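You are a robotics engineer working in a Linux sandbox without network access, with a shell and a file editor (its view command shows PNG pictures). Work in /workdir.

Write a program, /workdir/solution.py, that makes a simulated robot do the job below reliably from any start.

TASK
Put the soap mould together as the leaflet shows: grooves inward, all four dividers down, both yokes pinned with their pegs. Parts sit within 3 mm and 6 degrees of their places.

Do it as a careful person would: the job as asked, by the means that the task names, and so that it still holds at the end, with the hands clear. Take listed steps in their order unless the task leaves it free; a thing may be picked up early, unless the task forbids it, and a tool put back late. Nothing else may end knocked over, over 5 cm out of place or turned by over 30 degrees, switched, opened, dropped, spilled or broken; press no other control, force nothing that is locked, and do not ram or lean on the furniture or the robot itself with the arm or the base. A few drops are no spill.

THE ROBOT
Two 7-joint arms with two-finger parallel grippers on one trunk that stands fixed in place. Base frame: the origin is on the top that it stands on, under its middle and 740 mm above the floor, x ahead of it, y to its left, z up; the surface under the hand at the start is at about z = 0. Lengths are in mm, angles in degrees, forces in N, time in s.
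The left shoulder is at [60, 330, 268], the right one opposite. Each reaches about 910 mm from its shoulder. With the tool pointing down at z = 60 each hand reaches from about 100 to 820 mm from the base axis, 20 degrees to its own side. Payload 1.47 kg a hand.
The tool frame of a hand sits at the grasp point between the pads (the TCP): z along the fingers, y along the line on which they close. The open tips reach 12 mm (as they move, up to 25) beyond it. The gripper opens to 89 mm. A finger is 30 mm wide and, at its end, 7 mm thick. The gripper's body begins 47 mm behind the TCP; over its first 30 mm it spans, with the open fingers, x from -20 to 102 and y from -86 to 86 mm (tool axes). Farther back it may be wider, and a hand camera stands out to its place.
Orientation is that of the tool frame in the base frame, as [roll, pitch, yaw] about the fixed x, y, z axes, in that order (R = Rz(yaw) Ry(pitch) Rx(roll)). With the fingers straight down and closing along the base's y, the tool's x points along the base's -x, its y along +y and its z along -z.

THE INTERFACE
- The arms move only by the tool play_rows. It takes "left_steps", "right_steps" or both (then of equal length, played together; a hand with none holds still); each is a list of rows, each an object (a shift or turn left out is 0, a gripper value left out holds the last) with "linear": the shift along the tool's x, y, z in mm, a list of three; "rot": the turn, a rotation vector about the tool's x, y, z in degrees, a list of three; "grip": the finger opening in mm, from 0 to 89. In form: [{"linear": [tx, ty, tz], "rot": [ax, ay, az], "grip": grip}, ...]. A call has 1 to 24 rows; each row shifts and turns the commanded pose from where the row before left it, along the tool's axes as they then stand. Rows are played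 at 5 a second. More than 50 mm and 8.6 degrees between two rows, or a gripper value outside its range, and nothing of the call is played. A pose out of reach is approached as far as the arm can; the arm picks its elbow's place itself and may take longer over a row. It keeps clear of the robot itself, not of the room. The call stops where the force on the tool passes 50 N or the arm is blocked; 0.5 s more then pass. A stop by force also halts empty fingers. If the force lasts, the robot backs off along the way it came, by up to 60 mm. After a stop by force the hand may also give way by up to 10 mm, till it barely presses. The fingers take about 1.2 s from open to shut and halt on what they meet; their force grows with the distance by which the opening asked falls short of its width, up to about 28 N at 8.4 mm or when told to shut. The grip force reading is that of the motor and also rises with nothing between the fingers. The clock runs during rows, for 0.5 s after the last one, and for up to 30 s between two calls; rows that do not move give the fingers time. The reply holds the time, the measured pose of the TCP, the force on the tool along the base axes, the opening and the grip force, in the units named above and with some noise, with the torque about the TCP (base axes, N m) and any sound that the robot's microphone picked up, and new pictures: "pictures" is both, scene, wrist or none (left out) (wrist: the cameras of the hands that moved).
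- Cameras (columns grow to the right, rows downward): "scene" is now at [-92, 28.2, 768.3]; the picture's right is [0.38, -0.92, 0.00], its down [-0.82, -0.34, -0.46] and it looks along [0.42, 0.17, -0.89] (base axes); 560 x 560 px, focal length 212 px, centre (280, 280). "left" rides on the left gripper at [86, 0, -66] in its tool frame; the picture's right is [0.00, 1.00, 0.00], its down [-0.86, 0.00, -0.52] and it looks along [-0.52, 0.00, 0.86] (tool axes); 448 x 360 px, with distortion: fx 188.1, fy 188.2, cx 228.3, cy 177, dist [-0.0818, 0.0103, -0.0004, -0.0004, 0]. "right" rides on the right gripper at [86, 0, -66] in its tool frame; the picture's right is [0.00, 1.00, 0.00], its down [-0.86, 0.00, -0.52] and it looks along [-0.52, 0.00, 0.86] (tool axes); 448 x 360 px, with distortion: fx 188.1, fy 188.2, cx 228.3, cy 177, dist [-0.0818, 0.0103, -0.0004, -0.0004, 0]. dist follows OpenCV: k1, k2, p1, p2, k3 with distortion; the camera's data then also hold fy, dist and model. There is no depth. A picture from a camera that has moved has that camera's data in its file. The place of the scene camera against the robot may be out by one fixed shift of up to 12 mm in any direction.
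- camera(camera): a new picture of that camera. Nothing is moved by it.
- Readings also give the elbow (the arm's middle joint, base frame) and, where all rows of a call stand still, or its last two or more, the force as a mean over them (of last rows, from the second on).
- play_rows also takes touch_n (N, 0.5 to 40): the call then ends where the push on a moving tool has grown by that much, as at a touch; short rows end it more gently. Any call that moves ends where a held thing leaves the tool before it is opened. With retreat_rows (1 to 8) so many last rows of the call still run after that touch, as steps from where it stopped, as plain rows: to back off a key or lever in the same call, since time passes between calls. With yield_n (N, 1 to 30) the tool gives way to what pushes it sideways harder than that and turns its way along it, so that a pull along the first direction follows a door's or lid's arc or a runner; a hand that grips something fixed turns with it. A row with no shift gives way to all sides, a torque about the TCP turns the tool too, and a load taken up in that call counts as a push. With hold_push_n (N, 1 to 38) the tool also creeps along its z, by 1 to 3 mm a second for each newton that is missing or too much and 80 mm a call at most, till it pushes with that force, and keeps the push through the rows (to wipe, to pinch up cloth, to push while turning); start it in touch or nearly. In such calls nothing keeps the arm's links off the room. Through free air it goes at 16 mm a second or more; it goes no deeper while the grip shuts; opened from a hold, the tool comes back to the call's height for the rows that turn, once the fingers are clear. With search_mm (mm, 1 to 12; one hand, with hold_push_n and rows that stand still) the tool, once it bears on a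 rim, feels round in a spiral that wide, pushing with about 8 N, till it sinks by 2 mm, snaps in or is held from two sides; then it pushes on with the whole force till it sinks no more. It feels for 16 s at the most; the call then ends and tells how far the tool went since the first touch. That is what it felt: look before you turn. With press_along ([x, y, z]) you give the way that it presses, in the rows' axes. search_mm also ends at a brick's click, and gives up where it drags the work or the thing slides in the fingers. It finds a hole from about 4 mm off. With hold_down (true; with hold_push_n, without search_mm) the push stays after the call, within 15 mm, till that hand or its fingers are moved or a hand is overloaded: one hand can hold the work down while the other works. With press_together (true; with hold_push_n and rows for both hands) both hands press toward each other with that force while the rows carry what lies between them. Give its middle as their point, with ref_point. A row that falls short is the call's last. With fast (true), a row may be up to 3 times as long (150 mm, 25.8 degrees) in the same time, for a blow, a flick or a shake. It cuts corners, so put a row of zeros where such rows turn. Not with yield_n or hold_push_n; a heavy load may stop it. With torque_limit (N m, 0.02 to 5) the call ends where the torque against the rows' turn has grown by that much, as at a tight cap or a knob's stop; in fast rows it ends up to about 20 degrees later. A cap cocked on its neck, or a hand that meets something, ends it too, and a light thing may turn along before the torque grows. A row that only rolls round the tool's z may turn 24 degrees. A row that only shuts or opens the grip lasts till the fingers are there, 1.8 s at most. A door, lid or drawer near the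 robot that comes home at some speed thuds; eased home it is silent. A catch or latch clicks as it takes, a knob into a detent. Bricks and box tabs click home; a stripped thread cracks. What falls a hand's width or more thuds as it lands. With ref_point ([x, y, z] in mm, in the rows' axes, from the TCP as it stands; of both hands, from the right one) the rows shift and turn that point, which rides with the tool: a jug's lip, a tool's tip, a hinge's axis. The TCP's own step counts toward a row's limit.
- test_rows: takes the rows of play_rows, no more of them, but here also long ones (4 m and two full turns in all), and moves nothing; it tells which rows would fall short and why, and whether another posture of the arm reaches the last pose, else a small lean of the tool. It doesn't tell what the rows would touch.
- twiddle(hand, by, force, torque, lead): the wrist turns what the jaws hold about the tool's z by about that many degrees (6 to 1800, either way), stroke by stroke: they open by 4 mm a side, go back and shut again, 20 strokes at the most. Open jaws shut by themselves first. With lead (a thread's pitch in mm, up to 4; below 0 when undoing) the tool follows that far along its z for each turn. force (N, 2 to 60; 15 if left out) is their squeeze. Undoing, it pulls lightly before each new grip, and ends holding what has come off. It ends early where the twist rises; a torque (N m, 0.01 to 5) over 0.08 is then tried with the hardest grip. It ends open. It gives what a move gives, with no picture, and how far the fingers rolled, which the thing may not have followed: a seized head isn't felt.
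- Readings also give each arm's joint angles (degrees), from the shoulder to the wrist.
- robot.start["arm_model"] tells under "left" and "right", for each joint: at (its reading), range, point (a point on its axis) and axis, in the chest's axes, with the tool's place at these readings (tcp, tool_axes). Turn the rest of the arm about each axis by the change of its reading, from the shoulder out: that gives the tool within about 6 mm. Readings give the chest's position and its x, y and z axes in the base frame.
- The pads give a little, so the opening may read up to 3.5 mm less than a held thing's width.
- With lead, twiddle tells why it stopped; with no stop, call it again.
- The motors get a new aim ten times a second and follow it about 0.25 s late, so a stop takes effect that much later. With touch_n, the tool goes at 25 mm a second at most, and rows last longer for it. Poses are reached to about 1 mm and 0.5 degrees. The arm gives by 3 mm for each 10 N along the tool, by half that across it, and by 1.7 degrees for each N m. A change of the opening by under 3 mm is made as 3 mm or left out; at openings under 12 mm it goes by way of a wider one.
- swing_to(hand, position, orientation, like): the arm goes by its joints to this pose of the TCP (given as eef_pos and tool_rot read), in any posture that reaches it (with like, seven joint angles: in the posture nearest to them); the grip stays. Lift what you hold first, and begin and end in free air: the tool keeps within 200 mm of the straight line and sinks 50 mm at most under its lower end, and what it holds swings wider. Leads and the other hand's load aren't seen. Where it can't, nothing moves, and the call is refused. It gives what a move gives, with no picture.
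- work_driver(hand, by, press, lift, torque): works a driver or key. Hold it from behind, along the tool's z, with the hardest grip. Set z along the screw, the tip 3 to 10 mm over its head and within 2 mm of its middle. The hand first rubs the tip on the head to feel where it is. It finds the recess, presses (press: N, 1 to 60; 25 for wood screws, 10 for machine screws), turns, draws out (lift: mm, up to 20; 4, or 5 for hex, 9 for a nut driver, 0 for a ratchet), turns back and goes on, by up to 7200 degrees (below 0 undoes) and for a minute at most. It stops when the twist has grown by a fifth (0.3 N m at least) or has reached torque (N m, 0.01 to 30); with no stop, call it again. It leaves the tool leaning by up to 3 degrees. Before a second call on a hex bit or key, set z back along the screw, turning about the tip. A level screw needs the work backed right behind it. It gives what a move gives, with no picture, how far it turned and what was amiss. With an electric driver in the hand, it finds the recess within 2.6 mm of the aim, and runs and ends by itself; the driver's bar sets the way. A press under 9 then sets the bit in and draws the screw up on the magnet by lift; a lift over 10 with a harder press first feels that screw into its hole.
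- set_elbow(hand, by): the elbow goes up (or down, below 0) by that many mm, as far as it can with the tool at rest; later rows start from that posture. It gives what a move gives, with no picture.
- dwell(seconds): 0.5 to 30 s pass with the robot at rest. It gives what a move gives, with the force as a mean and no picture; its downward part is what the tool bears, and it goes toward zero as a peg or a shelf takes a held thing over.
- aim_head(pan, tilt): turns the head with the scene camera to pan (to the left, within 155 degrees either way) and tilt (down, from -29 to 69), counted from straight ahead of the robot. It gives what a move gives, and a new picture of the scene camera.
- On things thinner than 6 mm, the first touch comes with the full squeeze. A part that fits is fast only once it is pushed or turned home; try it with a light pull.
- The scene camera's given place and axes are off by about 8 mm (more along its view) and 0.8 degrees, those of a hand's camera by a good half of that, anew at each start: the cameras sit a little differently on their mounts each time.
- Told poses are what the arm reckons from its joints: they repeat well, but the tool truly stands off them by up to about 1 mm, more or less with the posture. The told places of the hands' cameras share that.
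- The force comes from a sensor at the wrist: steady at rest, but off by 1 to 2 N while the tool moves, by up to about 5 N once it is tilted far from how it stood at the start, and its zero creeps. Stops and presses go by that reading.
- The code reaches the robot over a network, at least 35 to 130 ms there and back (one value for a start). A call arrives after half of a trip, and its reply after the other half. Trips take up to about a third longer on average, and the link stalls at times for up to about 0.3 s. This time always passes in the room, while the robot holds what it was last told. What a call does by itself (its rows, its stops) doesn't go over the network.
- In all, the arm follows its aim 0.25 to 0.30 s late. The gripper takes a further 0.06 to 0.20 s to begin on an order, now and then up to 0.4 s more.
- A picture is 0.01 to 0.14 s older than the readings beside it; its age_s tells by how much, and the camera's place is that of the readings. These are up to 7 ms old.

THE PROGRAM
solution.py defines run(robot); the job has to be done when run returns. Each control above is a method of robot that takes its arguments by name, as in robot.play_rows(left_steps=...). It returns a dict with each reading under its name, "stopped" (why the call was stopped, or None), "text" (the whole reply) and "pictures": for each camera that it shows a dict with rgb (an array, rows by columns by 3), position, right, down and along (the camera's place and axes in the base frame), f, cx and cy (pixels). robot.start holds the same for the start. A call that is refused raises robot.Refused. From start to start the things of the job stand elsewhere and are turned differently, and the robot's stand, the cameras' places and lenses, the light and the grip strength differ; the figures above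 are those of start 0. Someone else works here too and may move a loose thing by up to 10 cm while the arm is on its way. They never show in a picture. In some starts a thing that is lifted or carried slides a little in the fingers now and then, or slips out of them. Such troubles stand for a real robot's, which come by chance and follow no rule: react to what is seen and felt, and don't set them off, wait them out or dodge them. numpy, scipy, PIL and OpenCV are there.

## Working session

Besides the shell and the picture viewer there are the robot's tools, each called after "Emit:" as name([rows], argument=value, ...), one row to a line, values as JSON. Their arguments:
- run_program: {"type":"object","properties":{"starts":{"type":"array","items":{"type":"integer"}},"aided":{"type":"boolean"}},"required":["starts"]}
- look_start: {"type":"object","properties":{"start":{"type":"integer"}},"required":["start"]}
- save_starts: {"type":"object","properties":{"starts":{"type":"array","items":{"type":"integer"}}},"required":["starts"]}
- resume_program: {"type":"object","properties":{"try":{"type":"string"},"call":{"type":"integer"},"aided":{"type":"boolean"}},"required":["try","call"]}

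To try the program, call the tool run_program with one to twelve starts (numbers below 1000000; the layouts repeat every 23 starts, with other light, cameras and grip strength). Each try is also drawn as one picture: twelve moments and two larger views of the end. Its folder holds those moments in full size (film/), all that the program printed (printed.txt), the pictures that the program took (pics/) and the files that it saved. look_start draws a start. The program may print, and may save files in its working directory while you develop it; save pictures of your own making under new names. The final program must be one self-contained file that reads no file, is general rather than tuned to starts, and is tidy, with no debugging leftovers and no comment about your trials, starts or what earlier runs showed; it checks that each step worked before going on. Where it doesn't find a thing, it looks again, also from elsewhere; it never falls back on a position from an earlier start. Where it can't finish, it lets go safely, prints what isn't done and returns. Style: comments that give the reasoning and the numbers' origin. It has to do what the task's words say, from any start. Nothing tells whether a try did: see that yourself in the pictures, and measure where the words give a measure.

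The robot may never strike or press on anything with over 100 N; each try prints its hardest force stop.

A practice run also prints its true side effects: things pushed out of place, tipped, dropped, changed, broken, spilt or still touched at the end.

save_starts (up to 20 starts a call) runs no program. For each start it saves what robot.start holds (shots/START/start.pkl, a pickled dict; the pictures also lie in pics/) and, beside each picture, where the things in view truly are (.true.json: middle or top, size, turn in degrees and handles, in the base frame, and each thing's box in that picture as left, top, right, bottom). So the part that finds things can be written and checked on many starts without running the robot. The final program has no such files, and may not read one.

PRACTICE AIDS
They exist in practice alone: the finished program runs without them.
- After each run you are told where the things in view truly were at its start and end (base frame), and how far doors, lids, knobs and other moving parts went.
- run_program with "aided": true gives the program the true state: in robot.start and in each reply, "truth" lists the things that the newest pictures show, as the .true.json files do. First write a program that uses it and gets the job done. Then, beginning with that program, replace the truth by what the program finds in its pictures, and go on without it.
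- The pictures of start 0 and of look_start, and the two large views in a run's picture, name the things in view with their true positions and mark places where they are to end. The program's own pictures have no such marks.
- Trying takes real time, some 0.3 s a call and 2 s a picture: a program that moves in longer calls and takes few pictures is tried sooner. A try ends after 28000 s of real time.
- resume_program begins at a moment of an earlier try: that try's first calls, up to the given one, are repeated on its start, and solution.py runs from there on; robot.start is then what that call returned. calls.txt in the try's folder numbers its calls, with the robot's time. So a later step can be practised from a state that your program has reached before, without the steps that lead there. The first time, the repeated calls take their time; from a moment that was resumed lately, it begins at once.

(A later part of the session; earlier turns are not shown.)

```bash
cd /workdir; cat src/20_shapes.py
```

```text
class Shape:
    """A part as boxes less cut-outs, with the edges that a camera can see on it.

    Its origin is the middle of its underside, x runs along it and y through its thickness.
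    `falls` are the turns that bring it onto the other faces on which it can come to rest.
    """

    def __init__(self, name, colour, solids, cuts=(), rings=(), rods=(), falls=()):
        self.name, self.colour, self.rods = name, colour, rods
        self.bounds = np.array([np.min(solids, (0, 1)), np.max(solids, (0, 1))])
        self.size = self.bounds[1] - self.bounds[0]
        grid = [np.unique(np.array([*solids, *cuts])[:, :, k]) for k in range(3)]
        mids = np.stack(np.meshgrid(*[(g[1:] + g[:-1]) / 2 for g in grid], indexing='ij'), -1)
        full = np.zeros(mids.shape[:3], bool)
        for blocks, value in ((solids, True), (cuts, False)):
            for b in blocks:
                full[((mids > b[0]) & (mids < b[1])).all(-1)] = value
        self.boxes = self._merge_cells(grid, full)
        self.hull = np.array(solids)
        outer = corners(self.bounds) * (np.sqrt(2), np.sqrt(2), 1) if rods else corners(self.bounds)
        self.rests = [shift(z=-apply(T, outer)[:, 2].min()) @ T for T in (np.eye(4), *falls)]
        edges = [] if rods else self._find_edges(grid, full)
        for x, y, z, radius in rings:
            a = np.linspace(0, 2 * np.pi, 13)
            # The chords' middles, where they are sampled, lie on the circle.
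            r = radius / np.cos(a[1] / 2)
            rim = np.c_[x + r * np.cos(a), y + r * np.sin(a), np.full(13, z)]
            edges += list(zip(rim[:-1], rim[1:]))
        self.edges = np.array(edges)

    @staticmethod
    def _merge_cells(grid, full):
        left, boxes = full.copy(), []
        while left.any():
            lo = np.argwhere(left)[0]
            hi = lo + 1
            for k in (2, 1, 0):
                while hi[k] < full.shape[k]:
                    hi[k] += 1
                    if not full[tuple(map(slice, lo, hi))].all():
                        hi[k] -= 1
                        break
            left[tuple(map(slice, lo, hi))] = False
            boxes.append([[g[i] for g, i in zip(grid, end)] for end in (lo, hi)])
        return np.array(boxes)

    @staticmethod
    def _find_edges(grid, full):
        """A grid line is an edge where one or three of the four cells round it are filled."""
        edges = []
        for k in range(3):
            a, b = (k + 1) % 3, (k + 2) % 3
            f = np.pad(full.transpose(k, a, b), 1).astype(int)
            odd = (f[:, 1:, 1:] + f[:, :-1, 1:] + f[:, 1:, :-1] + f[:, :-1, :-1]) % 2
            for i, j in np.argwhere(odd.any(0)):
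                for run in np.flatnonzero(np.diff(odd[:, i, j])).reshape(-1, 2):
                    ends = np.zeros((2, 3))
                    ends[:, k], ends[:, a], ends[:, b] = grid[k][run], grid[a][i], grid[b][j]
                    edges.append(ends)
        return edges

    def edges_from(self, eye):
        """The edges, with the outlines of the round pieces as they show from a point."""
        edges = list(self.edges)
        for radius, z0, z1 in self.rods:
            a = np.arctan2(eye[1], eye[0])
            half = np.arccos(radius / max(norm(eye[:2]), radius))
            for b in (a - half, a + half):
                edges.append([[radius * np.cos(b), radius * np.sin(b), z] for z in (z0, z1)])
        return np.array(edges)


# ---------------------------------------------------------------- the kit
# Sizes come from fitting these shapes to close-up pictures; the play is 0.5 to 1 mm a side.
POCKET_Y, POCKET_FLOOR, BASE_TOP, RIM = 45.5, 11.0, 20.0, 77.0
END_X, DIVIDER_X = (-104.2, 104.2), (-58.5, -19.5, 19.5, 58.5)
HOLDER_X, HOLDER_FLOOR = (-105, -55, -5, 45), 4.0
YOKE_LEGS, PEG_SHANK = 16.0, 30.0

BASE = Shape('mould base', 'red', [box(150, 72, (0, BASE_TOP))],
             [box(130.5, (y - 8.5, y + 8.5), (POCKET_FLOOR, BASE_TOP)) for y in (-POCKET_Y, POCKET_Y)])
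# The grooves face -y.
SIDE = Shape('grooved side', 'ochre', [box(130, 8, (0, 66))],
             [box((x - half, x + half), (-8, -2.9), (0, 66))
              for places, half in ((END_X, 9.75), (DIVIDER_X, 3.25)) for x in places],
             falls=[spin(x=90), spin(x=-90)])
END = Shape('end block', 'red', [box(41.5, 9, (0, 56.5))], rings=[(0, 0, 56.5, 4.4)],
            falls=[spin(x=90), spin(y=90)])
DIVIDER = Shape('divider', 'steel', [box(41.6, 2.5, (0, 56)), box(15.7, 2.5, (56, 76))], falls=[spin(x=90)])
YOKE = Shape('yoke', 'blue', [box(68, 10, (0, 30))], [box(54, 10, (0, YOKE_LEGS))], rings=[(0, 0, 30, 4.4)],
             falls=[spin(x=90), spin(x=180)])
# A round piece hides at least as much as the square box that fits inside it.
PEG = Shape('peg', 'red', [box(2.3, 2.3, (0, PEG_SHANK)), box(6.3, 6.3, (PEG_SHANK, 49))],
            rings=[(0, 0, PEG_SHANK, 9), (0, 0, 45.7, 9)], rods=[(3.3, 2, PEG_SHANK), (9, PEG_SHANK, 45.7)],
            falls=[spin(x=90), spin(x=180)])
HOLDER = Shape('divider holder', 'green', [box(130, 50, (0, 18))],
               [box((x - 3.25, x + 3.25), 42.5, (HOLDER_FLOOR, 18)) for x in HOLDER_X],
               rings=[(105, y, 18, 4.6) for y in (-25, 25)])
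```

```bash
cd /workdir; cat src/30_fit.py
```

```text
# ---------------------------------------------------------------- pictures
class Camera:
    """What has been learnt about how a camera truly sits on its mount."""

    def __init__(self):
        self.error = np.zeros(6)                # shift and turn, in the camera's own axes
        self.table_hue = np.zeros(2)


class View:
    """A picture, the pose it was taken from, and the hand in it."""

    def __init__(self, picture, camera, hand, opening=89.0):
        self.camera, self.hand, self.opening = camera, hand, opening
        self.rgb = picture['rgb'].astype(np.float32)
        axes = np.array([picture[k] for k in ('right', 'down', 'along')], float).T
        self.told = pose(picture['position'], turn_of(axes))
        self.tool = self.told @ inv(HAND_CAMERA)
        self.focal = np.array([picture['f'], picture['fy']])
        self.centre = np.array([picture['cx'], picture['cy']]) - 0.5   # told from the pixels' corner
        self.dist = picture['dist']
        self.slack = np.zeros(6)                # how far the arm stood off its told pose

    @property
    def eye(self):
        error = self.camera.error + self.slack
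        return self.told @ pose(error[:3], error[3:])

    @property
    def true_tool(self):
        return self.eye @ inv(HAND_CAMERA @ pose(self.camera.error[:3], self.camera.error[3:]))

    def as_told(self, T):
        """What the arm's readings would be with the tool truly at a pose near this one."""
        return self.tool @ inv(self.true_tool) @ T

    def pixels(self, q):
        """Where points, given in the camera's axes, show in the picture."""
        k1, k2, p1, p2 = self.dist[:4]
        depth = np.maximum(q[..., 2], 1e-3)
        x, y = np.clip(q[..., 0] / depth, -4, 4), np.clip(q[..., 1] / depth, -4, 4)
        r2 = x * x + y * y
        d = 1 + k1 * r2 + k2 * r2 * r2
        u = x * d + 2 * p1 * x * y + p2 * (r2 + 2 * x * x)
        v = y * d + 2 * p2 * x * y + p1 * (r2 + 2 * y * y)
        return np.stack([u, v], -1) * self.focal + self.centre

    def project(self, points):
        return self.pixels(apply(inv(self.eye), points))

    def inside(self, uv, margin=3):
        h, w = self.rgb.shape[:2]
        return ((uv > margin) & (uv < (w - 1 - margin, h - 1 - margin))).all(-1)

    def shows(self, points):
        """The points' pixels, and which of them are in the picture and not behind the hand."""
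        q = apply(inv(self.eye), points)
        uv = self.pixels(q)
        ok = self.inside(uv) & (q[..., 2] > 15)
        return uv, ok & (sample(self.hand_mask, uv) == 0)

    def outline(self, T, boxes, grow):
        """The pixels that the boxes cover."""
        mask = np.zeros(self.rgb.shape[:2], np.uint8)
        blend = np.linspace(0, 1, 7)[:, None, None, None]
        for b in boxes:
            q = apply(inv(self.eye) @ T, corners(b))
            q = (q[:, None] * blend + q * (1 - blend)).reshape(-1, 3)
            q = q[q[:, 2] > 0.4 * norm(q[:, :2])]
            if len(q) > 2:
                cv2.fillConvexPoly(mask, cv2.convexHull(np.rint(self.pixels(q)).astype(np.int32)), 255)
        return cv2.dilate(mask, np.ones((2 * grow + 1, 2 * grow + 1), np.uint8))

    def hand_mask(self):
        return self.outline(self.tool, gripper_boxes(self.opening), 4)

    def hue(self):
        """Red against green and green against blue, which shade leaves much the same."""
        log = np.log(cv2.GaussianBlur(self.rgb, (0, 0), 1.0) + 3)
        return log[..., :2] - log[..., 1:]

    def colours(self):
        """How much each pixel looks like each material, judged against the table's hue."""
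        a, b = np.moveaxis(self.hue - self.camera.table_hue, -1, 0).astype(np.float32)
        # Shade and gloss draw each wood out into a slanting band of hues; the limits run between the bands.
        red = ramp(a - 0.42 * b, 0.05, 0.10)
        return {'red': red,
                'ochre': ramp(a - 0.27 * b, 0.025, 0.055) * ramp(b, 0.0, 0.07) * (1 - red),
                'green': ramp(-a, 0.10, 0.18) * ramp(b - a, 0.0, 0.08),
                'steel': 0.4 + 0.6 * ramp(-a, 0.03, 0.08),   # grey, or whatever it mirrors
                'blue': ramp(-b, 0.36, 0.48),
                'table': ramp(np.abs(a - 0.3 * b), 0.06, 0.03) * ramp(np.abs(b - 0.05), 0.2, 0.13)}

    def blockers(self):
        fat = gripper_boxes(self.opening) + np.array([[-1.2], [1.2]])
        return [(self.tool, fat)]


def ramp(value, zero, one):
    return np.clip((value - zero) / (one - zero), 0, 1)


def sample(image, uv):
    flat = uv.reshape(-1, 2).astype(np.float32)
    count = len(flat)
    flat = np.pad(flat, ((0, 1024 - count % 1024), (0, 0))).reshape(-1, 1024, 2)
    out = cv2.remap(image, flat, None, cv2.INTER_LINEAR, borderMode=cv2.BORDER_REPLICATE)
    return out.reshape(-1, *image.shape[2:])[:count].reshape(*uv.shape[:-1], *image.shape[2:])


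def hidden(eye, points, blockers):
    """Which points lie behind one of the boxes, as seen from the eye."""
    out = np.zeros(len(points), bool)
    for T, boxes in blockers:
        back = inv(T)
        start = apply(back, eye)
        ray = (apply(back, points) - start)[:, None] + 1e-9
        # The boxes are shrunk a little so that they do not hide their own edges.
        t0, t1 = (boxes[:, 0] + 0.05 - start) / ray, (boxes[:, 1] - 0.05 - start) / ray
        enter, leave = np.minimum(t0, t1).max(-1), np.maximum(t0, t1).min(-1)
        out |= ((enter < leave) & (enter < 1) & (enter > 0)).any(-1)
    return out


# ---------------------------------------------------------------- fitting shapes to pictures
class Body:
    """A thing with a pose: on the table (no parent), on another body, or in a hand.

    In a hand, its parent is the pose in the tool frame at which it was grasped.
    """

    def __init__(self, shape, T, sigma, parent=None):
        self.shape = shape
        self.put(T, sigma, parent)

    def put(self, T, sigma, parent=None):
        """Expect it at T, to within sigma (three shifts, three turns), in its parent's axes."""
        self.T, self.expected, self.sigma, self.parent = T, T, np.array(sigma, float), parent

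    def frame(self, view=None):
        if self.parent is None:
            return np.eye(4)
        return view.true_tool @ self.parent if self.held else self.parent.world(view)

    def world(self, view=None):
        return self.frame(view) @ self.T

    @property
    def held(self):
        return isinstance(self.parent, np.ndarray)

    @property
    def in_hand(self):
        return self.parent @ self.T

    @property
    def root(self):
        return self.parent.root if isinstance(self.parent, Body) else self


class Edges:
    """Points on a body's edges that a view shows, and where the picture has those edges."""

    def __init__(self, view, body, blockers, step=7.0):
        self.view, self.body = view, body
        T = body.world(view)
        to_camera = inv(view.eye) @ T
        ends = body.shape.edges_from(inv(to_camera)[:3, 3])
        lengths = norm(ends[:, 1] - ends[:, 0])
        # Cut the edges into pieces of about `step` pixels at their nearest.
        nearest = np.maximum(norm(apply(to_camera, ends.mean(1))) - lengths / 4, 50)
        counts = np.ceil(lengths * view.focal[0] / nearest / step).astype(int)
        edge = np.repeat(np.arange(len(ends)), counts)
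        along = np.concatenate([(np.arange(n) + 0.5) / n for n in counts])
        run = (ends[:, 1] - ends[:, 0])[edge]
        points = ends[edge, 0] + run * along[:, None]
        piece = run / counts[edge, None]
        uv = view.pixels(apply(to_camera, points))
        span = (view.pixels(apply(to_camera, points + piece / 2)) - uv) * 2
        keep = view.inside(uv) & (apply(to_camera, points)[:, 2] > 15) & (norm(span) > 0.8)
        keep[keep] = ~hidden(view.eye[:3, 3], apply(T, points[keep]), blockers)
        self.points, self.uv, self.span, self.edge = points[keep], uv[keep], span[keep], edge[keep]
        self.along = along[keep]
        self.length = norm(self.span)
        self.normal = self.span[:, ::-1] * (1, -1) / self.length[:, None]

    def gaps(self, others):
        """Pixels from each point to the next edge beside it."""
        uv, normal, length = (np.concatenate([getattr(e, k) for e in others])
                              for k in ('uv', 'normal', 'length'))
        own = np.concatenate([e.edge if e is self else -np.ones(len(e.edge)) for e in others])
        tangent = self.span / self.length[:, None]
        across = np.abs(self.normal @ uv.T - (self.normal * self.uv).sum(1)[:, None])
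        along = np.abs(tangent @ uv.T - (tangent * self.uv).sum(1)[:, None])
        beside = ((along < length / 2 + 0.2) & (np.abs(self.normal @ normal.T) > 0.8)
                  & (self.edge[:, None] != own))
        return np.where(beside, across, 99).min(1, initial=99)

    def measure(self, reach, others):
        """Look up to `reach` pixels to both sides for the clearest change of colour."""
        steps = np.arange(-2 * reach - 3, 2 * reach + 3.5) / 2
        uv = (self.uv[:, None, None] + self.normal[:, None, None] * steps[:, None, None]
              + self.span[:, None, None] * np.linspace(-0.35, 0.35, 5)[:, None])
        profile = sample(self.view.rgb, uv).mean(2)
        level = profile.mean((1, 2))[:, None] + 25
        change = profile[:, 3:] + profile[:, 2:-1] - profile[:, 1:-2] - profile[:, :-3]
        steps = steps[:-3] + 0.75
        # Shadows change the brightness only, so a change of hue counts for more.
        hue = profile.mean(1, keepdims=True) + 1
        hue /= norm(hue)[..., None]
        bright = (change * hue).sum(-1)
        strength = np.sqrt(bright ** 2 + 4 * norm(change - bright[..., None] * hue) ** 2) / level
        mid = strength[:, 1:-1]
        peaks = np.where((mid >= strength[:, :-2]) & (mid >= strength[:, 2:]), mid, 0)
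        rank = np.minimum(peaks, 0.4 + peaks / 10) * np.exp(-(steps[1:-1] / reach) ** 2)
        rows, best = np.arange(len(rank)), rank.argmax(1)
        a, b, c = (strength[rows, best + k] for k in range(3))
        self.found = steps[best + 1] + np.clip((a - c) / (a - 2 * b + c - 1e-9), -1, 1) / 4
        self.peaks, self.strength = peaks, peaks[rows, best]
        # Edges under 3 pixels apart blur into each other; faint ones drown in the grain.
        self.apart = np.clip((self.gaps(others) - 1.5) / 2, 0.03, 1)
        self.weight = (self.apart * np.clip(self.length / 6, 0, 1)
                       * np.clip((self.strength - 0.08) / 0.3, 0, 1))

    def residual(self):
        q = apply(inv(self.view.eye) @ self.body.world(self.view), self.points)
        return ((self.view.pixels(q) - self.uv) * self.normal).sum(1) - self.found, q


def trace(view, bodies, scenery, reach):
    blockers = view.blockers() + [(b.world(view), b.shape.boxes) for b in {*bodies, *scenery}]
    traces = [e for e in (Edges(view, b, blockers) for b in bodies) if len(e.uv)]
    for e in traces:
        e.measure(reach, traces)
    return traces


def fit(views, shown, scenery=(), reaches=(4, 3, 2, 2), calibrate=False, only=None):
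    """Move the bodies till their edges lie on the pictures' edges (robust Gauss-Newton).

    With `calibrate` the cameras' mounts are fitted too; with `only`, nothing moves but that body
    and what it carries. Returns the edges as last measured.
    """
    bodies = [only] if only else shown
    cameras = list({v.camera: 0 for v in views}) if calibrate else []
    loose = [] if only else views
    sigma = np.concatenate([b.sigma for b in bodies] + [CAMERA_MOUNT for _ in cameras]
                           + [ARM_SLACK for _ in loose])
    slots = {key: 6 * k + np.arange(6) for k, key in enumerate([*bodies, *cameras, *loose])}
    traces = []
    for reach in reaches:
        traces = [e for view in views for e in trace(view, shown, scenery, reach)]
        for cut in (1.5 * reach, reach, 0.6 * reach):
            state = np.concatenate([offset(b.T, b.expected) for b in bodies]
                                   + [c.error for c in cameras] + [v.slack for v in loose])
            H, g = np.diag(sigma ** -2.0), state / sigma ** 2
            for e in traces:
                r, q = e.residual()
                columns, J = jacobian(e, q, slots)
                w = e.weight * np.clip(1 - (r / cut) ** 2, 0, 1) ** 2 / EDGE_NOISE ** 2
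                H[np.ix_(columns, columns)] += J.T @ (J * w[:, None])
                g[columns] += J.T @ (r * w)
            step = -np.linalg.solve(H, g)
            for b in bodies:
                b.T = moved(b.T, step[slots[b]])
            for c in cameras:
                c.error = c.error + step[slots[c]]
            for v in loose:
                v.slack = v.slack + step[slots[v]]
    spread = np.sqrt(np.diag(np.linalg.inv(H)))
    for key in [*bodies, *cameras]:
        key.spread = spread[slots[key]]
    return traces


def jacobian(e, q, slots):
    """How the edge points' residuals change with the unknowns that they depend on."""
    view = e.view
    here = view.pixels(q)
    slope = np.stack([((view.pixels(q + d) - here) * e.normal).sum(1) / 0.01
                      for d in np.eye(3) * 0.01], 1)
    blocks, body, eye = {}, e.body, inv(view.eye)
    while isinstance(body, Body):
        frame = eye @ body.frame(view)
        arm = q - apply(frame, body.T[:3, 3])
        blocks[body] = np.c_[slope @ frame[:3, :3], np.radians(np.cross(arm, slope)) @ frame[:3, :3]]
        body = body.parent
    blocks[view.camera] = -np.c_[slope, np.radians(np.cross(q, slope))]
    if body is None:
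        blocks[view] = blocks[view.camera]
    keys = [k for k in blocks if k in slots]
    return np.concatenate([slots[k] for k in keys]), np.hstack([blocks[k] for k in keys])


def leverage(traces, body):
    """The body's three loosest ways, how they move each edge point, and the say that each point has.

    Long edges tell nothing of how far along them a thing lies, so the few short ones count for more.
    """
    ways = np.argsort(body.sigma)[3:]
    J = np.concatenate([jacobian(e, e.residual()[1], {body: np.arange(6)})[1][:, ways] for e in traces])
    weight = np.concatenate([e.apart * np.minimum(e.length, 6) for e in traces])
    # A way that moves less than some 30 pixels of edge by 3 pixels is left to the expectation.
    known = J.T @ (J * weight[:, None]) + np.diag(270 / body.sigma[ways] ** 2)
    return ways, J, weight * (J @ np.linalg.inv(known) * J).sum(1) / 6 + weight / (2 * weight.sum() + 20)


def sweep(views, body, shown, scenery, reach=14):
    """Try a grid of poses in the body's three loosest ways, and leave it where most edges match.

    The fine fit only finds the nearest edge, which may be the wrong one of several side by side.
    """
    traces = [e for view in views for e in trace(view, shown, scenery, reach)]
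    if not traces:
        return
    ways, J, say = leverage(traces, body)
    peaks = np.concatenate([ramp(e.peaks, 0.08, 0.4) for e in traces])
    peaks = np.pad(cv2.dilate(peaks, np.ones((1, 3), np.uint8)), ((0, 0), (1, 1)))
    peaks = cv2.GaussianBlur(peaks, (5, 1), 0.8)
    rows = np.searchsorted(np.cumsum(say), (np.arange(400) + 0.5) / 400 * say.sum())
    # About one pixel from step to step, out to one and a half sigma.
    spans = 1.5 * body.sigma[ways]
    counts = np.clip(spans * np.percentile(np.abs(J[rows]), 90, axis=0), 1, 12).astype(int)
    steps = np.array(list(itertools.product(*(np.linspace(-s, s, 2 * n + 1) for s, n in zip(spans, counts)))))
    columns = np.clip(np.rint(2 * steps @ J[rows].T + (peaks.shape[1] - 1) / 2), 0, peaks.shape[1] - 1)
    score = peaks[rows, columns.astype(int)].mean(1)
    step = np.zeros(6)
    step[ways] = steps[np.argmax(score - 0.03 * norm(steps / spans))]
    body.T = moved(body.T, step)


def hits(e):
    """From 0 to 1 for each point: whether the picture has an edge right there."""
    return ramp(e.strength, 0.08, 0.25) * ramp(np.abs(e.residual()[0]), 1.0, 0.5)


def agreement(traces):
    """The share of the edges' length along which the pictures do have an edge."""
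    weights = [e.apart * np.minimum(e.length, 6) for e in traces]
    return sum(w @ hits(e) for w, e in zip(weights, traces)) / (sum(w.sum() for w in weights) + 10)


def snap(views, body, shown, scenery):
    """Fit a body that is nearly in place, and say from 0 to 1 how well the edges that place it match."""
    traces = fit(views, shown, scenery, (3, 2), only=body)
    return leverage(traces, body)[2] @ np.concatenate([hits(e) for e in traces]) if traces else 0.0
```

```bash
cd /workdir; cat src/35_find.py
```

```text
# ---------------------------------------------------------------- finding things
MATCH, SURE = 0.42, 0.62                        # true things match by 0.5 to 0.9, look-alikes by under 0.35
CHANCE = np.random.default_rng(0)
ON_TABLE = (8, 8, 0.1, 0.03, 0.03, 8)           # a thing that rests there can only slide and turn
FALLEN = (3, 3, 2.5, 2.5, 2.5, 3)               # one that leans on something is free in all ways
IN_HOLDER = (0.5, 0.5, 0.1, 0.7, 0.1, 0.5)
CELL = 3.0                                      # mm; a little more than a survey picture's pixel


def first_calibration(views):
    """Place a camera roughly by its own open fingers, and learn the table's hue in it."""
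    camera = views[0].camera
    grey = cv2.GaussianBlur(np.mean([v.rgb for v in views], (0, 3)), (0, 0), 1.0)
    half, tip, t = views[0].opening / 2, tip_reach(views[0].opening), np.linspace(0.15, 0.85, 6)[:, None]
    # The finger's edges that stand against the background, each with the way into the finger.
    rims = [((15, half + 1, tip), (15, half + 7, tip), (-1, 0, -1)),
            ((15, half, tip), (-15, half, tip), (0, 1, -1)),
            ((-15, half, tip), (-15, half, tip - 30), (1, 1, 0)),
            ((15, half + 7, tip), (15, half + 7, tip - 15), (-1, -1, 0))]
    pairs = np.array([[(a + t * np.subtract(b, a) + k * np.array(inward)) * (1, s, 1)
                       for a, b, inward in rims for s in (1, -1)] for k in (0.8, -0.8)])
    q = apply(inv(HAND_CAMERA), pairs.reshape(2, -1, 3))
    across = np.arange(-14, 14.1)
    shifts = np.array(list(itertools.product(across, across, 2 * across)))
    inner, outer = (sample(np.log(grey + 5), views[0].pixels(side - shifts[:, None])) for side in q)
    # The true fingers are a little rounder than these rims, which the constant makes up for.
    camera.error[:3] = shifts[np.minimum(outer - inner, 0.6).mean(1).argmax()] + (0.3, 0.8, -2.8)
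    # Between the arms and before the leaflet, most of what shows is bare table.
    spots = np.array(list(itertools.product(range(130, 480, 10), range(-370, 500, 10), [0])))
    camera.table_hue = np.median(np.concatenate(
        [sample(v.hue, uv[ok]) for v in views for uv, ok in [v.shows(spots)]]), 0)


def lattice(low, high, cell):
    return np.stack(np.meshgrid(*(np.arange(a, b, cell) for a, b in zip(low, high)), indexing='ij'), -1)


def at_height(xy, height):
    return np.concatenate([xy, np.full_like(xy[..., :1], height)], -1)


class Room:
    """The table's extent, and where on it stand big things that are no part of the kit."""
    LOW, HIGH, CELL = np.array([-200.0, -1200.0]), np.array([1000.0, 1400.0]), 6.0

    def __init__(self, views, known=()):
        xy = lattice(self.LOW, self.HIGH, self.CELL)
        points = at_height(xy, 0)
        bare = np.zeros(xy.shape[:2], bool)
        for view in views:
            uv, ok = view.shows(points)
            wood = cv2.erode(cv2.medianBlur(view.colours['table'], 5), np.ones((3, 3), np.uint8))
            bare |= ok & (sample(wood, uv) > 0.5) & (norm(points - view.eye[:3, 3]) < 800)
        # Specks of the table's colour turn up elsewhere too; the table is the one wide patch.
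        wide = ndimage.binary_opening(bare, iterations=5)
        patches = ndimage.label(ndimage.binary_dilation(wide, iterations=7))[0] * wide
        table = patches == np.bincount(patches[wide]).argmax()
        self.low, self.high = xy[table].min(0), xy[table].max(0)
        self.walls = self.high + 25             # they run along the table's far and left edges
        free = table | (bare & ndimage.binary_dilation(table, iterations=5))
        for body in known:
            local = apply(inv(body.world()), points)
            free |= (np.abs(local[..., :2]) < body.shape.size[:2] / 2 + 10).all(-1)
        # What is left on the far half, and is over 120 mm across, is the leaflet or the pot.
        cores = (ndimage.distance_transform_edt(~free) * self.CELL > 60) & (xy[..., 0] > 450)
        taken = ~free & (ndimage.distance_transform_edt(~cores) * self.CELL < 85) & (xy[..., 1] > self.low[1])
        space = ndimage.distance_transform_edt(~taken) - ndimage.distance_transform_edt(taken)
        self.space = (space * self.CELL).astype(np.float32)

    def space_at(self, xy):
        """The distance from points on the table to the nearest such thing; below zero within one."""
        return sample(self.space, ((xy - self.LOW) / self.CELL)[..., ::-1])

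    def distance(self, points):
        """From points in the air. The pot is 130 mm high; the leaflet, 265, leans back by a half."""
        z = points[:, 2]
        xy = points[:, :2] - np.outer(np.where(z > 140, 0.45 * z, 0), (1, 0))
        return np.maximum(self.space_at(xy), z - 270)


class Chart:
    """The table, or a square of it, on which the pictures are laid over one another."""

    def __init__(self, views, room, middle=(0, 0), half=np.inf):
        self.views, self.room, self.middle, self.half = views, room, middle, half
        self.xy = lattice(np.maximum(room.low, np.subtract(middle, half)),
                          np.minimum(room.high, np.add(middle, half)), CELL)
        self.allowed = room.space_at(self.xy) > -5

    def share(self, colour, heights, known):
        """How much each cell has that colour at all these heights, leaving out what known things cover."""
        points = np.array([at_height(self.xy, h) for h in heights])
        total, weight = np.zeros((2, *points.shape[:3]), np.float32)
        for view in self.views:
            uv, ok = view.shows(points)
            covered = np.zeros(view.rgb.shape[:2], np.uint8)
            for body in known:
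                covered |= view.outline(body.world(view), body.shape.boxes, 2)
            # The floor is red too, so rays that pass the table's edge tell nothing.
            eye = view.eye[:3, 3]
            ends = (eye + (points - eye) * eye[2] / (eye[2] - points[..., 2:]))[..., :2]
            ok &= ((ends > self.room.low + 12) & (ends < self.room.high - 12)).all(-1)
            w = (ok & (sample(covered, uv) == 0)) * (400 / norm(points - eye)) ** 2
            total += w * sample(view.colours[colour], uv)
            weight += w
        return (total / (weight + 0.05)).min(0)

    def candidates(self, shape, rest, known, count):
        """The likeliest poses for a shape lying as in `rest`: its colour inside, another around."""
        extent = apply(rest, corners(shape.bounds))
        half, middle = np.ptp(extent, axis=0)[:2] / 2, extent.mean(0)
        # Only a cell right under the thing has its colour at both the foot and the top of its bulk.
        bulk = apply(rest, max(shape.boxes, key=lambda b: np.prod(b[1] - b[0])))[:, 2]
        share = self.share(shape.colour, np.interp((0.15, 0.85), (0, 1), bulk), known)
        span = CELL * int((norm(half) + 30) / CELL)
        grid = lattice((-span, -span), (span + 1, span + 1), CELL)
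        yaws = np.arange(0, 180, np.clip(300 / half.max(), 2, 30))
        scores = []
        for yaw in yaws:
            beyond = (np.abs(grid @ spin(z=yaw)[:2, :2]) - half).max(-1)
            inside, around = ramp(beyond, 1, -2), ramp(np.abs(beyond - 9), 9, 6)
            kernel = inside / inside.sum() - around / around.sum()
            scores.append(cv2.filter2D(share, -1, kernel.astype(np.float32), borderType=cv2.BORDER_CONSTANT))
        best, turn = np.max(scores, 0) * self.allowed, np.argmax(scores, 0)
        for _ in range(count):
            if best.max() < 0.1:
                return
            cell = np.unravel_index(best.argmax(), best.shape)
            for half_turn in (0, 180):
                yield pose((*self.xy[cell], 0), (0, 0, yaws[turn[cell]] + half_turn)) @ shift(*-middle[:2]) @ rest
            best[norm(self.xy - self.xy[cell]) < max(20, half.max() / 2)] = 0


def likeness(views, body, scenery):
    """How much the pictures have the body's colour where they should show it."""
    grid = np.array(list(itertools.product((0.15, 0.5, 0.85), repeat=3)))
    boxes = body.shape.boxes
    points = (boxes[:, :1] + grid * (boxes[:, 1:] - boxes[:, :1])).reshape(-1, 3)
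    volume = np.repeat(np.prod(boxes[:, 1] - boxes[:, 0], 1), len(grid))
    hit = total = 0.0
    for view in views:
        world = apply(body.world(view), points)
        uv, ok = view.shows(world)
        ok &= ~hidden(view.eye[:3, 3], world, [(b.world(view), b.shape.boxes) for b in scenery if b is not body])
        weight = ok * volume / volume.sum() * (400 / norm(world - view.eye[:3, 3])) ** 2
        hit += (weight * sample(view.colours[body.shape.colour], uv)).sum()
        total += weight.sum()
    return hit / (total + 0.02)


def family(body, bodies):
    """A body and all that rests on it."""
    return [body] + [b for b in bodies if b.root is body and b is not body]


def settle(views, body, bodies):
    """Fit one body with what it carries, and say from 0 to 1 how well the pictures match it."""
    sweep(views, body, family(body, bodies), bodies)
    traces = fit(views, family(body, bodies), bodies, (3, 2), only=body)
    return agreement(traces) * np.sqrt(likeness(views, body, bodies))


class Clues:
    """What in a view may belong to a lost part: its colour, and the edges that no known thing accounts for."""
    WAYS = 8                                    # directions of edges

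    def __init__(self, view, colour, known, cloud):
        self.view, self.colour = view, view.colours[colour]
        uv, ok = view.shows(cloud)
        self.depth = np.full(np.add(view.rgb.shape[:2], 2) // 3, np.inf)
        np.minimum.at(self.depth, tuple(uv[ok].T[::-1].astype(int) // 3), norm(cloud[ok] - view.eye[:3, 3]))
        taken = view.hand_mask.copy()
        for e in trace(view, known, known, 1):
            lines = np.rint(np.stack([e.uv - e.span / 2, e.uv + e.span / 2], 1)).astype(np.int32)
            cv2.polylines(taken, list(lines), False, 255, 3)
        level = cv2.GaussianBlur(np.log(view.rgb + 25), (0, 0), 0.9)
        slopes = np.gradient(3 * level - 2 * level.mean(2, keepdims=True), axis=(1, 0))
        whole = norm(np.hypot(*slopes)) + 1e-6
        self.edges = []
        for angle in np.arange(self.WAYS) * np.pi / self.WAYS:
            across = norm(slopes[1] * np.cos(angle) - slopes[0] * np.sin(angle))
            self.edges.append((ramp(across, 0.03, 0.12) * (across / whole) ** 6 * (taken == 0)).astype(np.float32))

    def blur(self, pixels):
        wide = np.ones((2 * pixels + 1, 2 * pixels + 1), np.uint8)
        self.near = np.array([cv2.GaussianBlur(cv2.dilate(e, wide), (0, 0), 0.7 + pixels / 2) for e in self.edges])

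    def read(self, points, runs):
        """For points on edges that run this way: whether they show, and the edge and colour found there."""
        view, eye = self.view, inv(self.view.eye).astype(np.float32)
        q, way = points @ eye[:3, :3].T + eye[:3, 3], runs @ eye[:3, :3].T
        uv = view.pixels(q)
        u, v = np.moveaxis(np.clip(uv + 0.5, 0, np.subtract(view.rgb.shape[1::-1], 1)).astype(int), -1, 0)
        shows = view.inside(uv) & (view.hand_mask[v, u] == 0) & (norm(q) < self.depth[v // 3, u // 3] + 9)
        across = way[..., :2] * q[..., 2:] - q[..., :2] * way[..., 2:]
        angle = np.rint(np.arctan2(across[..., 1], across[..., 0]) / np.pi * self.WAYS).astype(int) % self.WAYS
        return shows, self.near[angle, v, u], self.colour[v, u]


def tumbles(views, shape, known, middle, spread):
    """Likely poses of a thing that may have fallen on or against others.

    Random poses are let down onto what is known to be there, and the best are varied ever more finely.
    """
    cloud = np.concatenate([apply(b.world(), skin(piece, 2.5)) for b in known for piece in b.shape.boxes])
    clues = [Clues(view, shape.colour, known, cloud) for view in views]
    heights = np.zeros((400, 400), np.float32)
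    cell = lambda p: tuple(np.clip((p[..., k] - middle[k]) / CELL + 200, 0, 399).astype(int) for k in (0, 1))
    np.maximum.at(heights, cell(cloud), cloud[:, 2])
    # Points spread evenly along the edges, and as many inside the thing.
    edges = shape.edges_from((0, 500, 0)) - shape.bounds.mean(0)
    runs = edges[:, 1] - edges[:, 0]
    steps = np.interp((np.arange(40) + 0.5) / 40, np.r_[0, np.cumsum(norm(runs))] / norm(runs).sum(), range(len(runs) + 1))
    rim, runs = edges[steps.astype(int), 0] + runs[steps.astype(int)] * (steps % 1)[:, None], runs[steps.astype(int)]
    bulk = max(shape.boxes, key=lambda b: np.prod(b[1] - b[0])) - shape.bounds.mean(0)
    inner = bulk[0] + (bulk[1] - bulk[0]) * np.array(list(itertools.product((0.15, 0.5, 0.85), (0.5,), (0.2, 0.8))))
    points, runs = np.r_[rim, inner].astype(np.float32), np.r_[runs, inner].astype(np.float32)
    feet = np.concatenate([skin(b, 14) for b in shape.hull]).astype(np.float32) - shape.bounds.mean(0)

    def judge(xy, turns):
        R = turns.as_matrix().astype(np.float32).transpose(0, 2, 1)
        low = feet @ R + at_height(xy, 0)[:, None]
        at = np.c_[xy, (heights[cell(low)] - low[..., 2]).max(1)].astype(np.float32)
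        shows, edge, colour = np.array([c.read(points @ R + at[:, None], runs @ R) for c in clues]).swapaxes(0, 1)
        mean = lambda value, part: (shows * value)[..., part].sum((0, 2)) / (shows[..., part].sum((0, 2)) + 0.2 * shows[:, 0, part].size)
        return at, mean(edge, slice(len(rim))) + 0.4 * mean(colour, slice(len(rim), None))

    count = 60000
    xy = middle + CHANCE.normal(0, spread, (count, 2))
    # Half of them lie level; the others lean, mostly about their length.
    lean = CHANCE.normal(0, (30, 10, 0), (count, 3)) * (np.arange(count) % 2)[:, None]
    turns = (Rotation.from_rotvec(np.outer(CHANCE.uniform(0, 360, count), (0, 0, 1)), True) * Rotation.from_rotvec(lean, True)
             * Rotation.from_matrix(np.array(shape.rests)[CHANCE.integers(len(shape.rests), size=count), :3, :3]))
    for pixels, keep in ((3, 600), (2, 200), (2, 80), (1, 30), (1, 12), (0, 6)):
        for c in clues:
            c.blur(pixels)
        at, score = map(np.concatenate, zip(*(judge(xy[k:k + 3000], turns[k:k + 3000]) for k in range(0, len(xy), 3000))))
        # Only the best of each cluster goes on, so that one good guess does not crowd out the others.
        ends = turns.apply(shape.size * (0.5, 0, 0)), turns.apply(shape.size * (0, 0, 0.5))
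        best = []
        for k in np.argsort(-score)[:6000]:
            if len(best) < keep and all(norm(at[best] - at[k]) + norm(ends[1][best] - ends[1][k])
                                        + np.minimum(*(norm(ends[0][best] - s * ends[0][k]) for s in (1, -1))) > 14):
                best.append(k)
        found = [pose(at[k], turns[k].as_rotvec(True)) @ shift(*-shape.bounds.mean(0)) for k in best]
        again = np.repeat(best, 12000 // keep if keep > 50 else 200)
        size = (0.7 + pixels) * CHANCE.uniform(0, 1.6, (len(again), 1))
        xy = xy[again] + size * CHANCE.normal(0, 1, (len(again), 2))
        turns = turns[again] * Rotation.from_rotvec(size * CHANCE.normal(0, 90 / shape.size[[2, 0, 0]].clip(40), (len(again), 3)), True)
    return found


def turn_hole_up(views, body):
    """An end block looks the same either way up but for its hole: turn it over if that shows at the other side."""
    def dark(T):
        total = 0.0
        for view in views:
            uv, ok = view.shows(apply(T, [(x, 0, END.size[2]) for x in (0, -12, 12)]))
            ray = apply(inv(T), view.eye[:3, 3]) - (0, 0, END.size[2])
            hole, *face = sample(view.rgb, uv).mean(1)
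            if ok.all() and ray[2] > 0.3 * norm(ray):
                total += (0.75 - hole / np.mean(face)) * ray[2] / norm(ray) * (200 / norm(ray)) ** 2
        return total

    flip = shift(z=END.size[2]) @ spin(x=180)
    if body.shape is END and dark(body.world() @ flip) > dark(body.world()) + 0.1:
        body.put(body.T @ flip, body.sigma, body.parent)
        return True
    return False


def search(chart, body, bodies, guesses=(), fallen=False):
    """Try the body at the guesses and the likeliest places; leave it at the best, and return that match.

    If it may have fallen, it is also tried on its other faces and then at any slant.
    """
    shape, others = body.shape, [b for b in bodies if b.root is not body]
    best = [0.0, body.T]

    def attempt(poses, sigma, lead):
        for T in poses:
            body.put(T, sigma)
            match = settle(chart.views, body, bodies)
            if match > best[0] + lead:
                best[:] = match, body.T

    attempt(guesses, ON_TABLE, 0.01)
    for rest in shape.rests if fallen else shape.rests[:1]:
        attempt(chart.candidates(shape, rest, others, min(3, len(chart.views))), ON_TABLE, 0.01)
    if fallen and best[0] < SURE and others:
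        middle = chart.middle if chart.half < np.inf else apply(best[1], shape.bounds.mean(0))[:2]
        # The nearest views do; with more freedom a wrong pose fits better too, so it has to lead clearly.
        near = sorted(chart.views, key=lambda v: norm(v.eye[:2, 3] - middle) - 500 * v.shows(np.r_[middle, 0])[1])
        attempt(tumbles(near[:5], shape, others, middle, 60), FALLEN, 0.05)
    body.put(best[1], ON_TABLE)
    return best[0]
```

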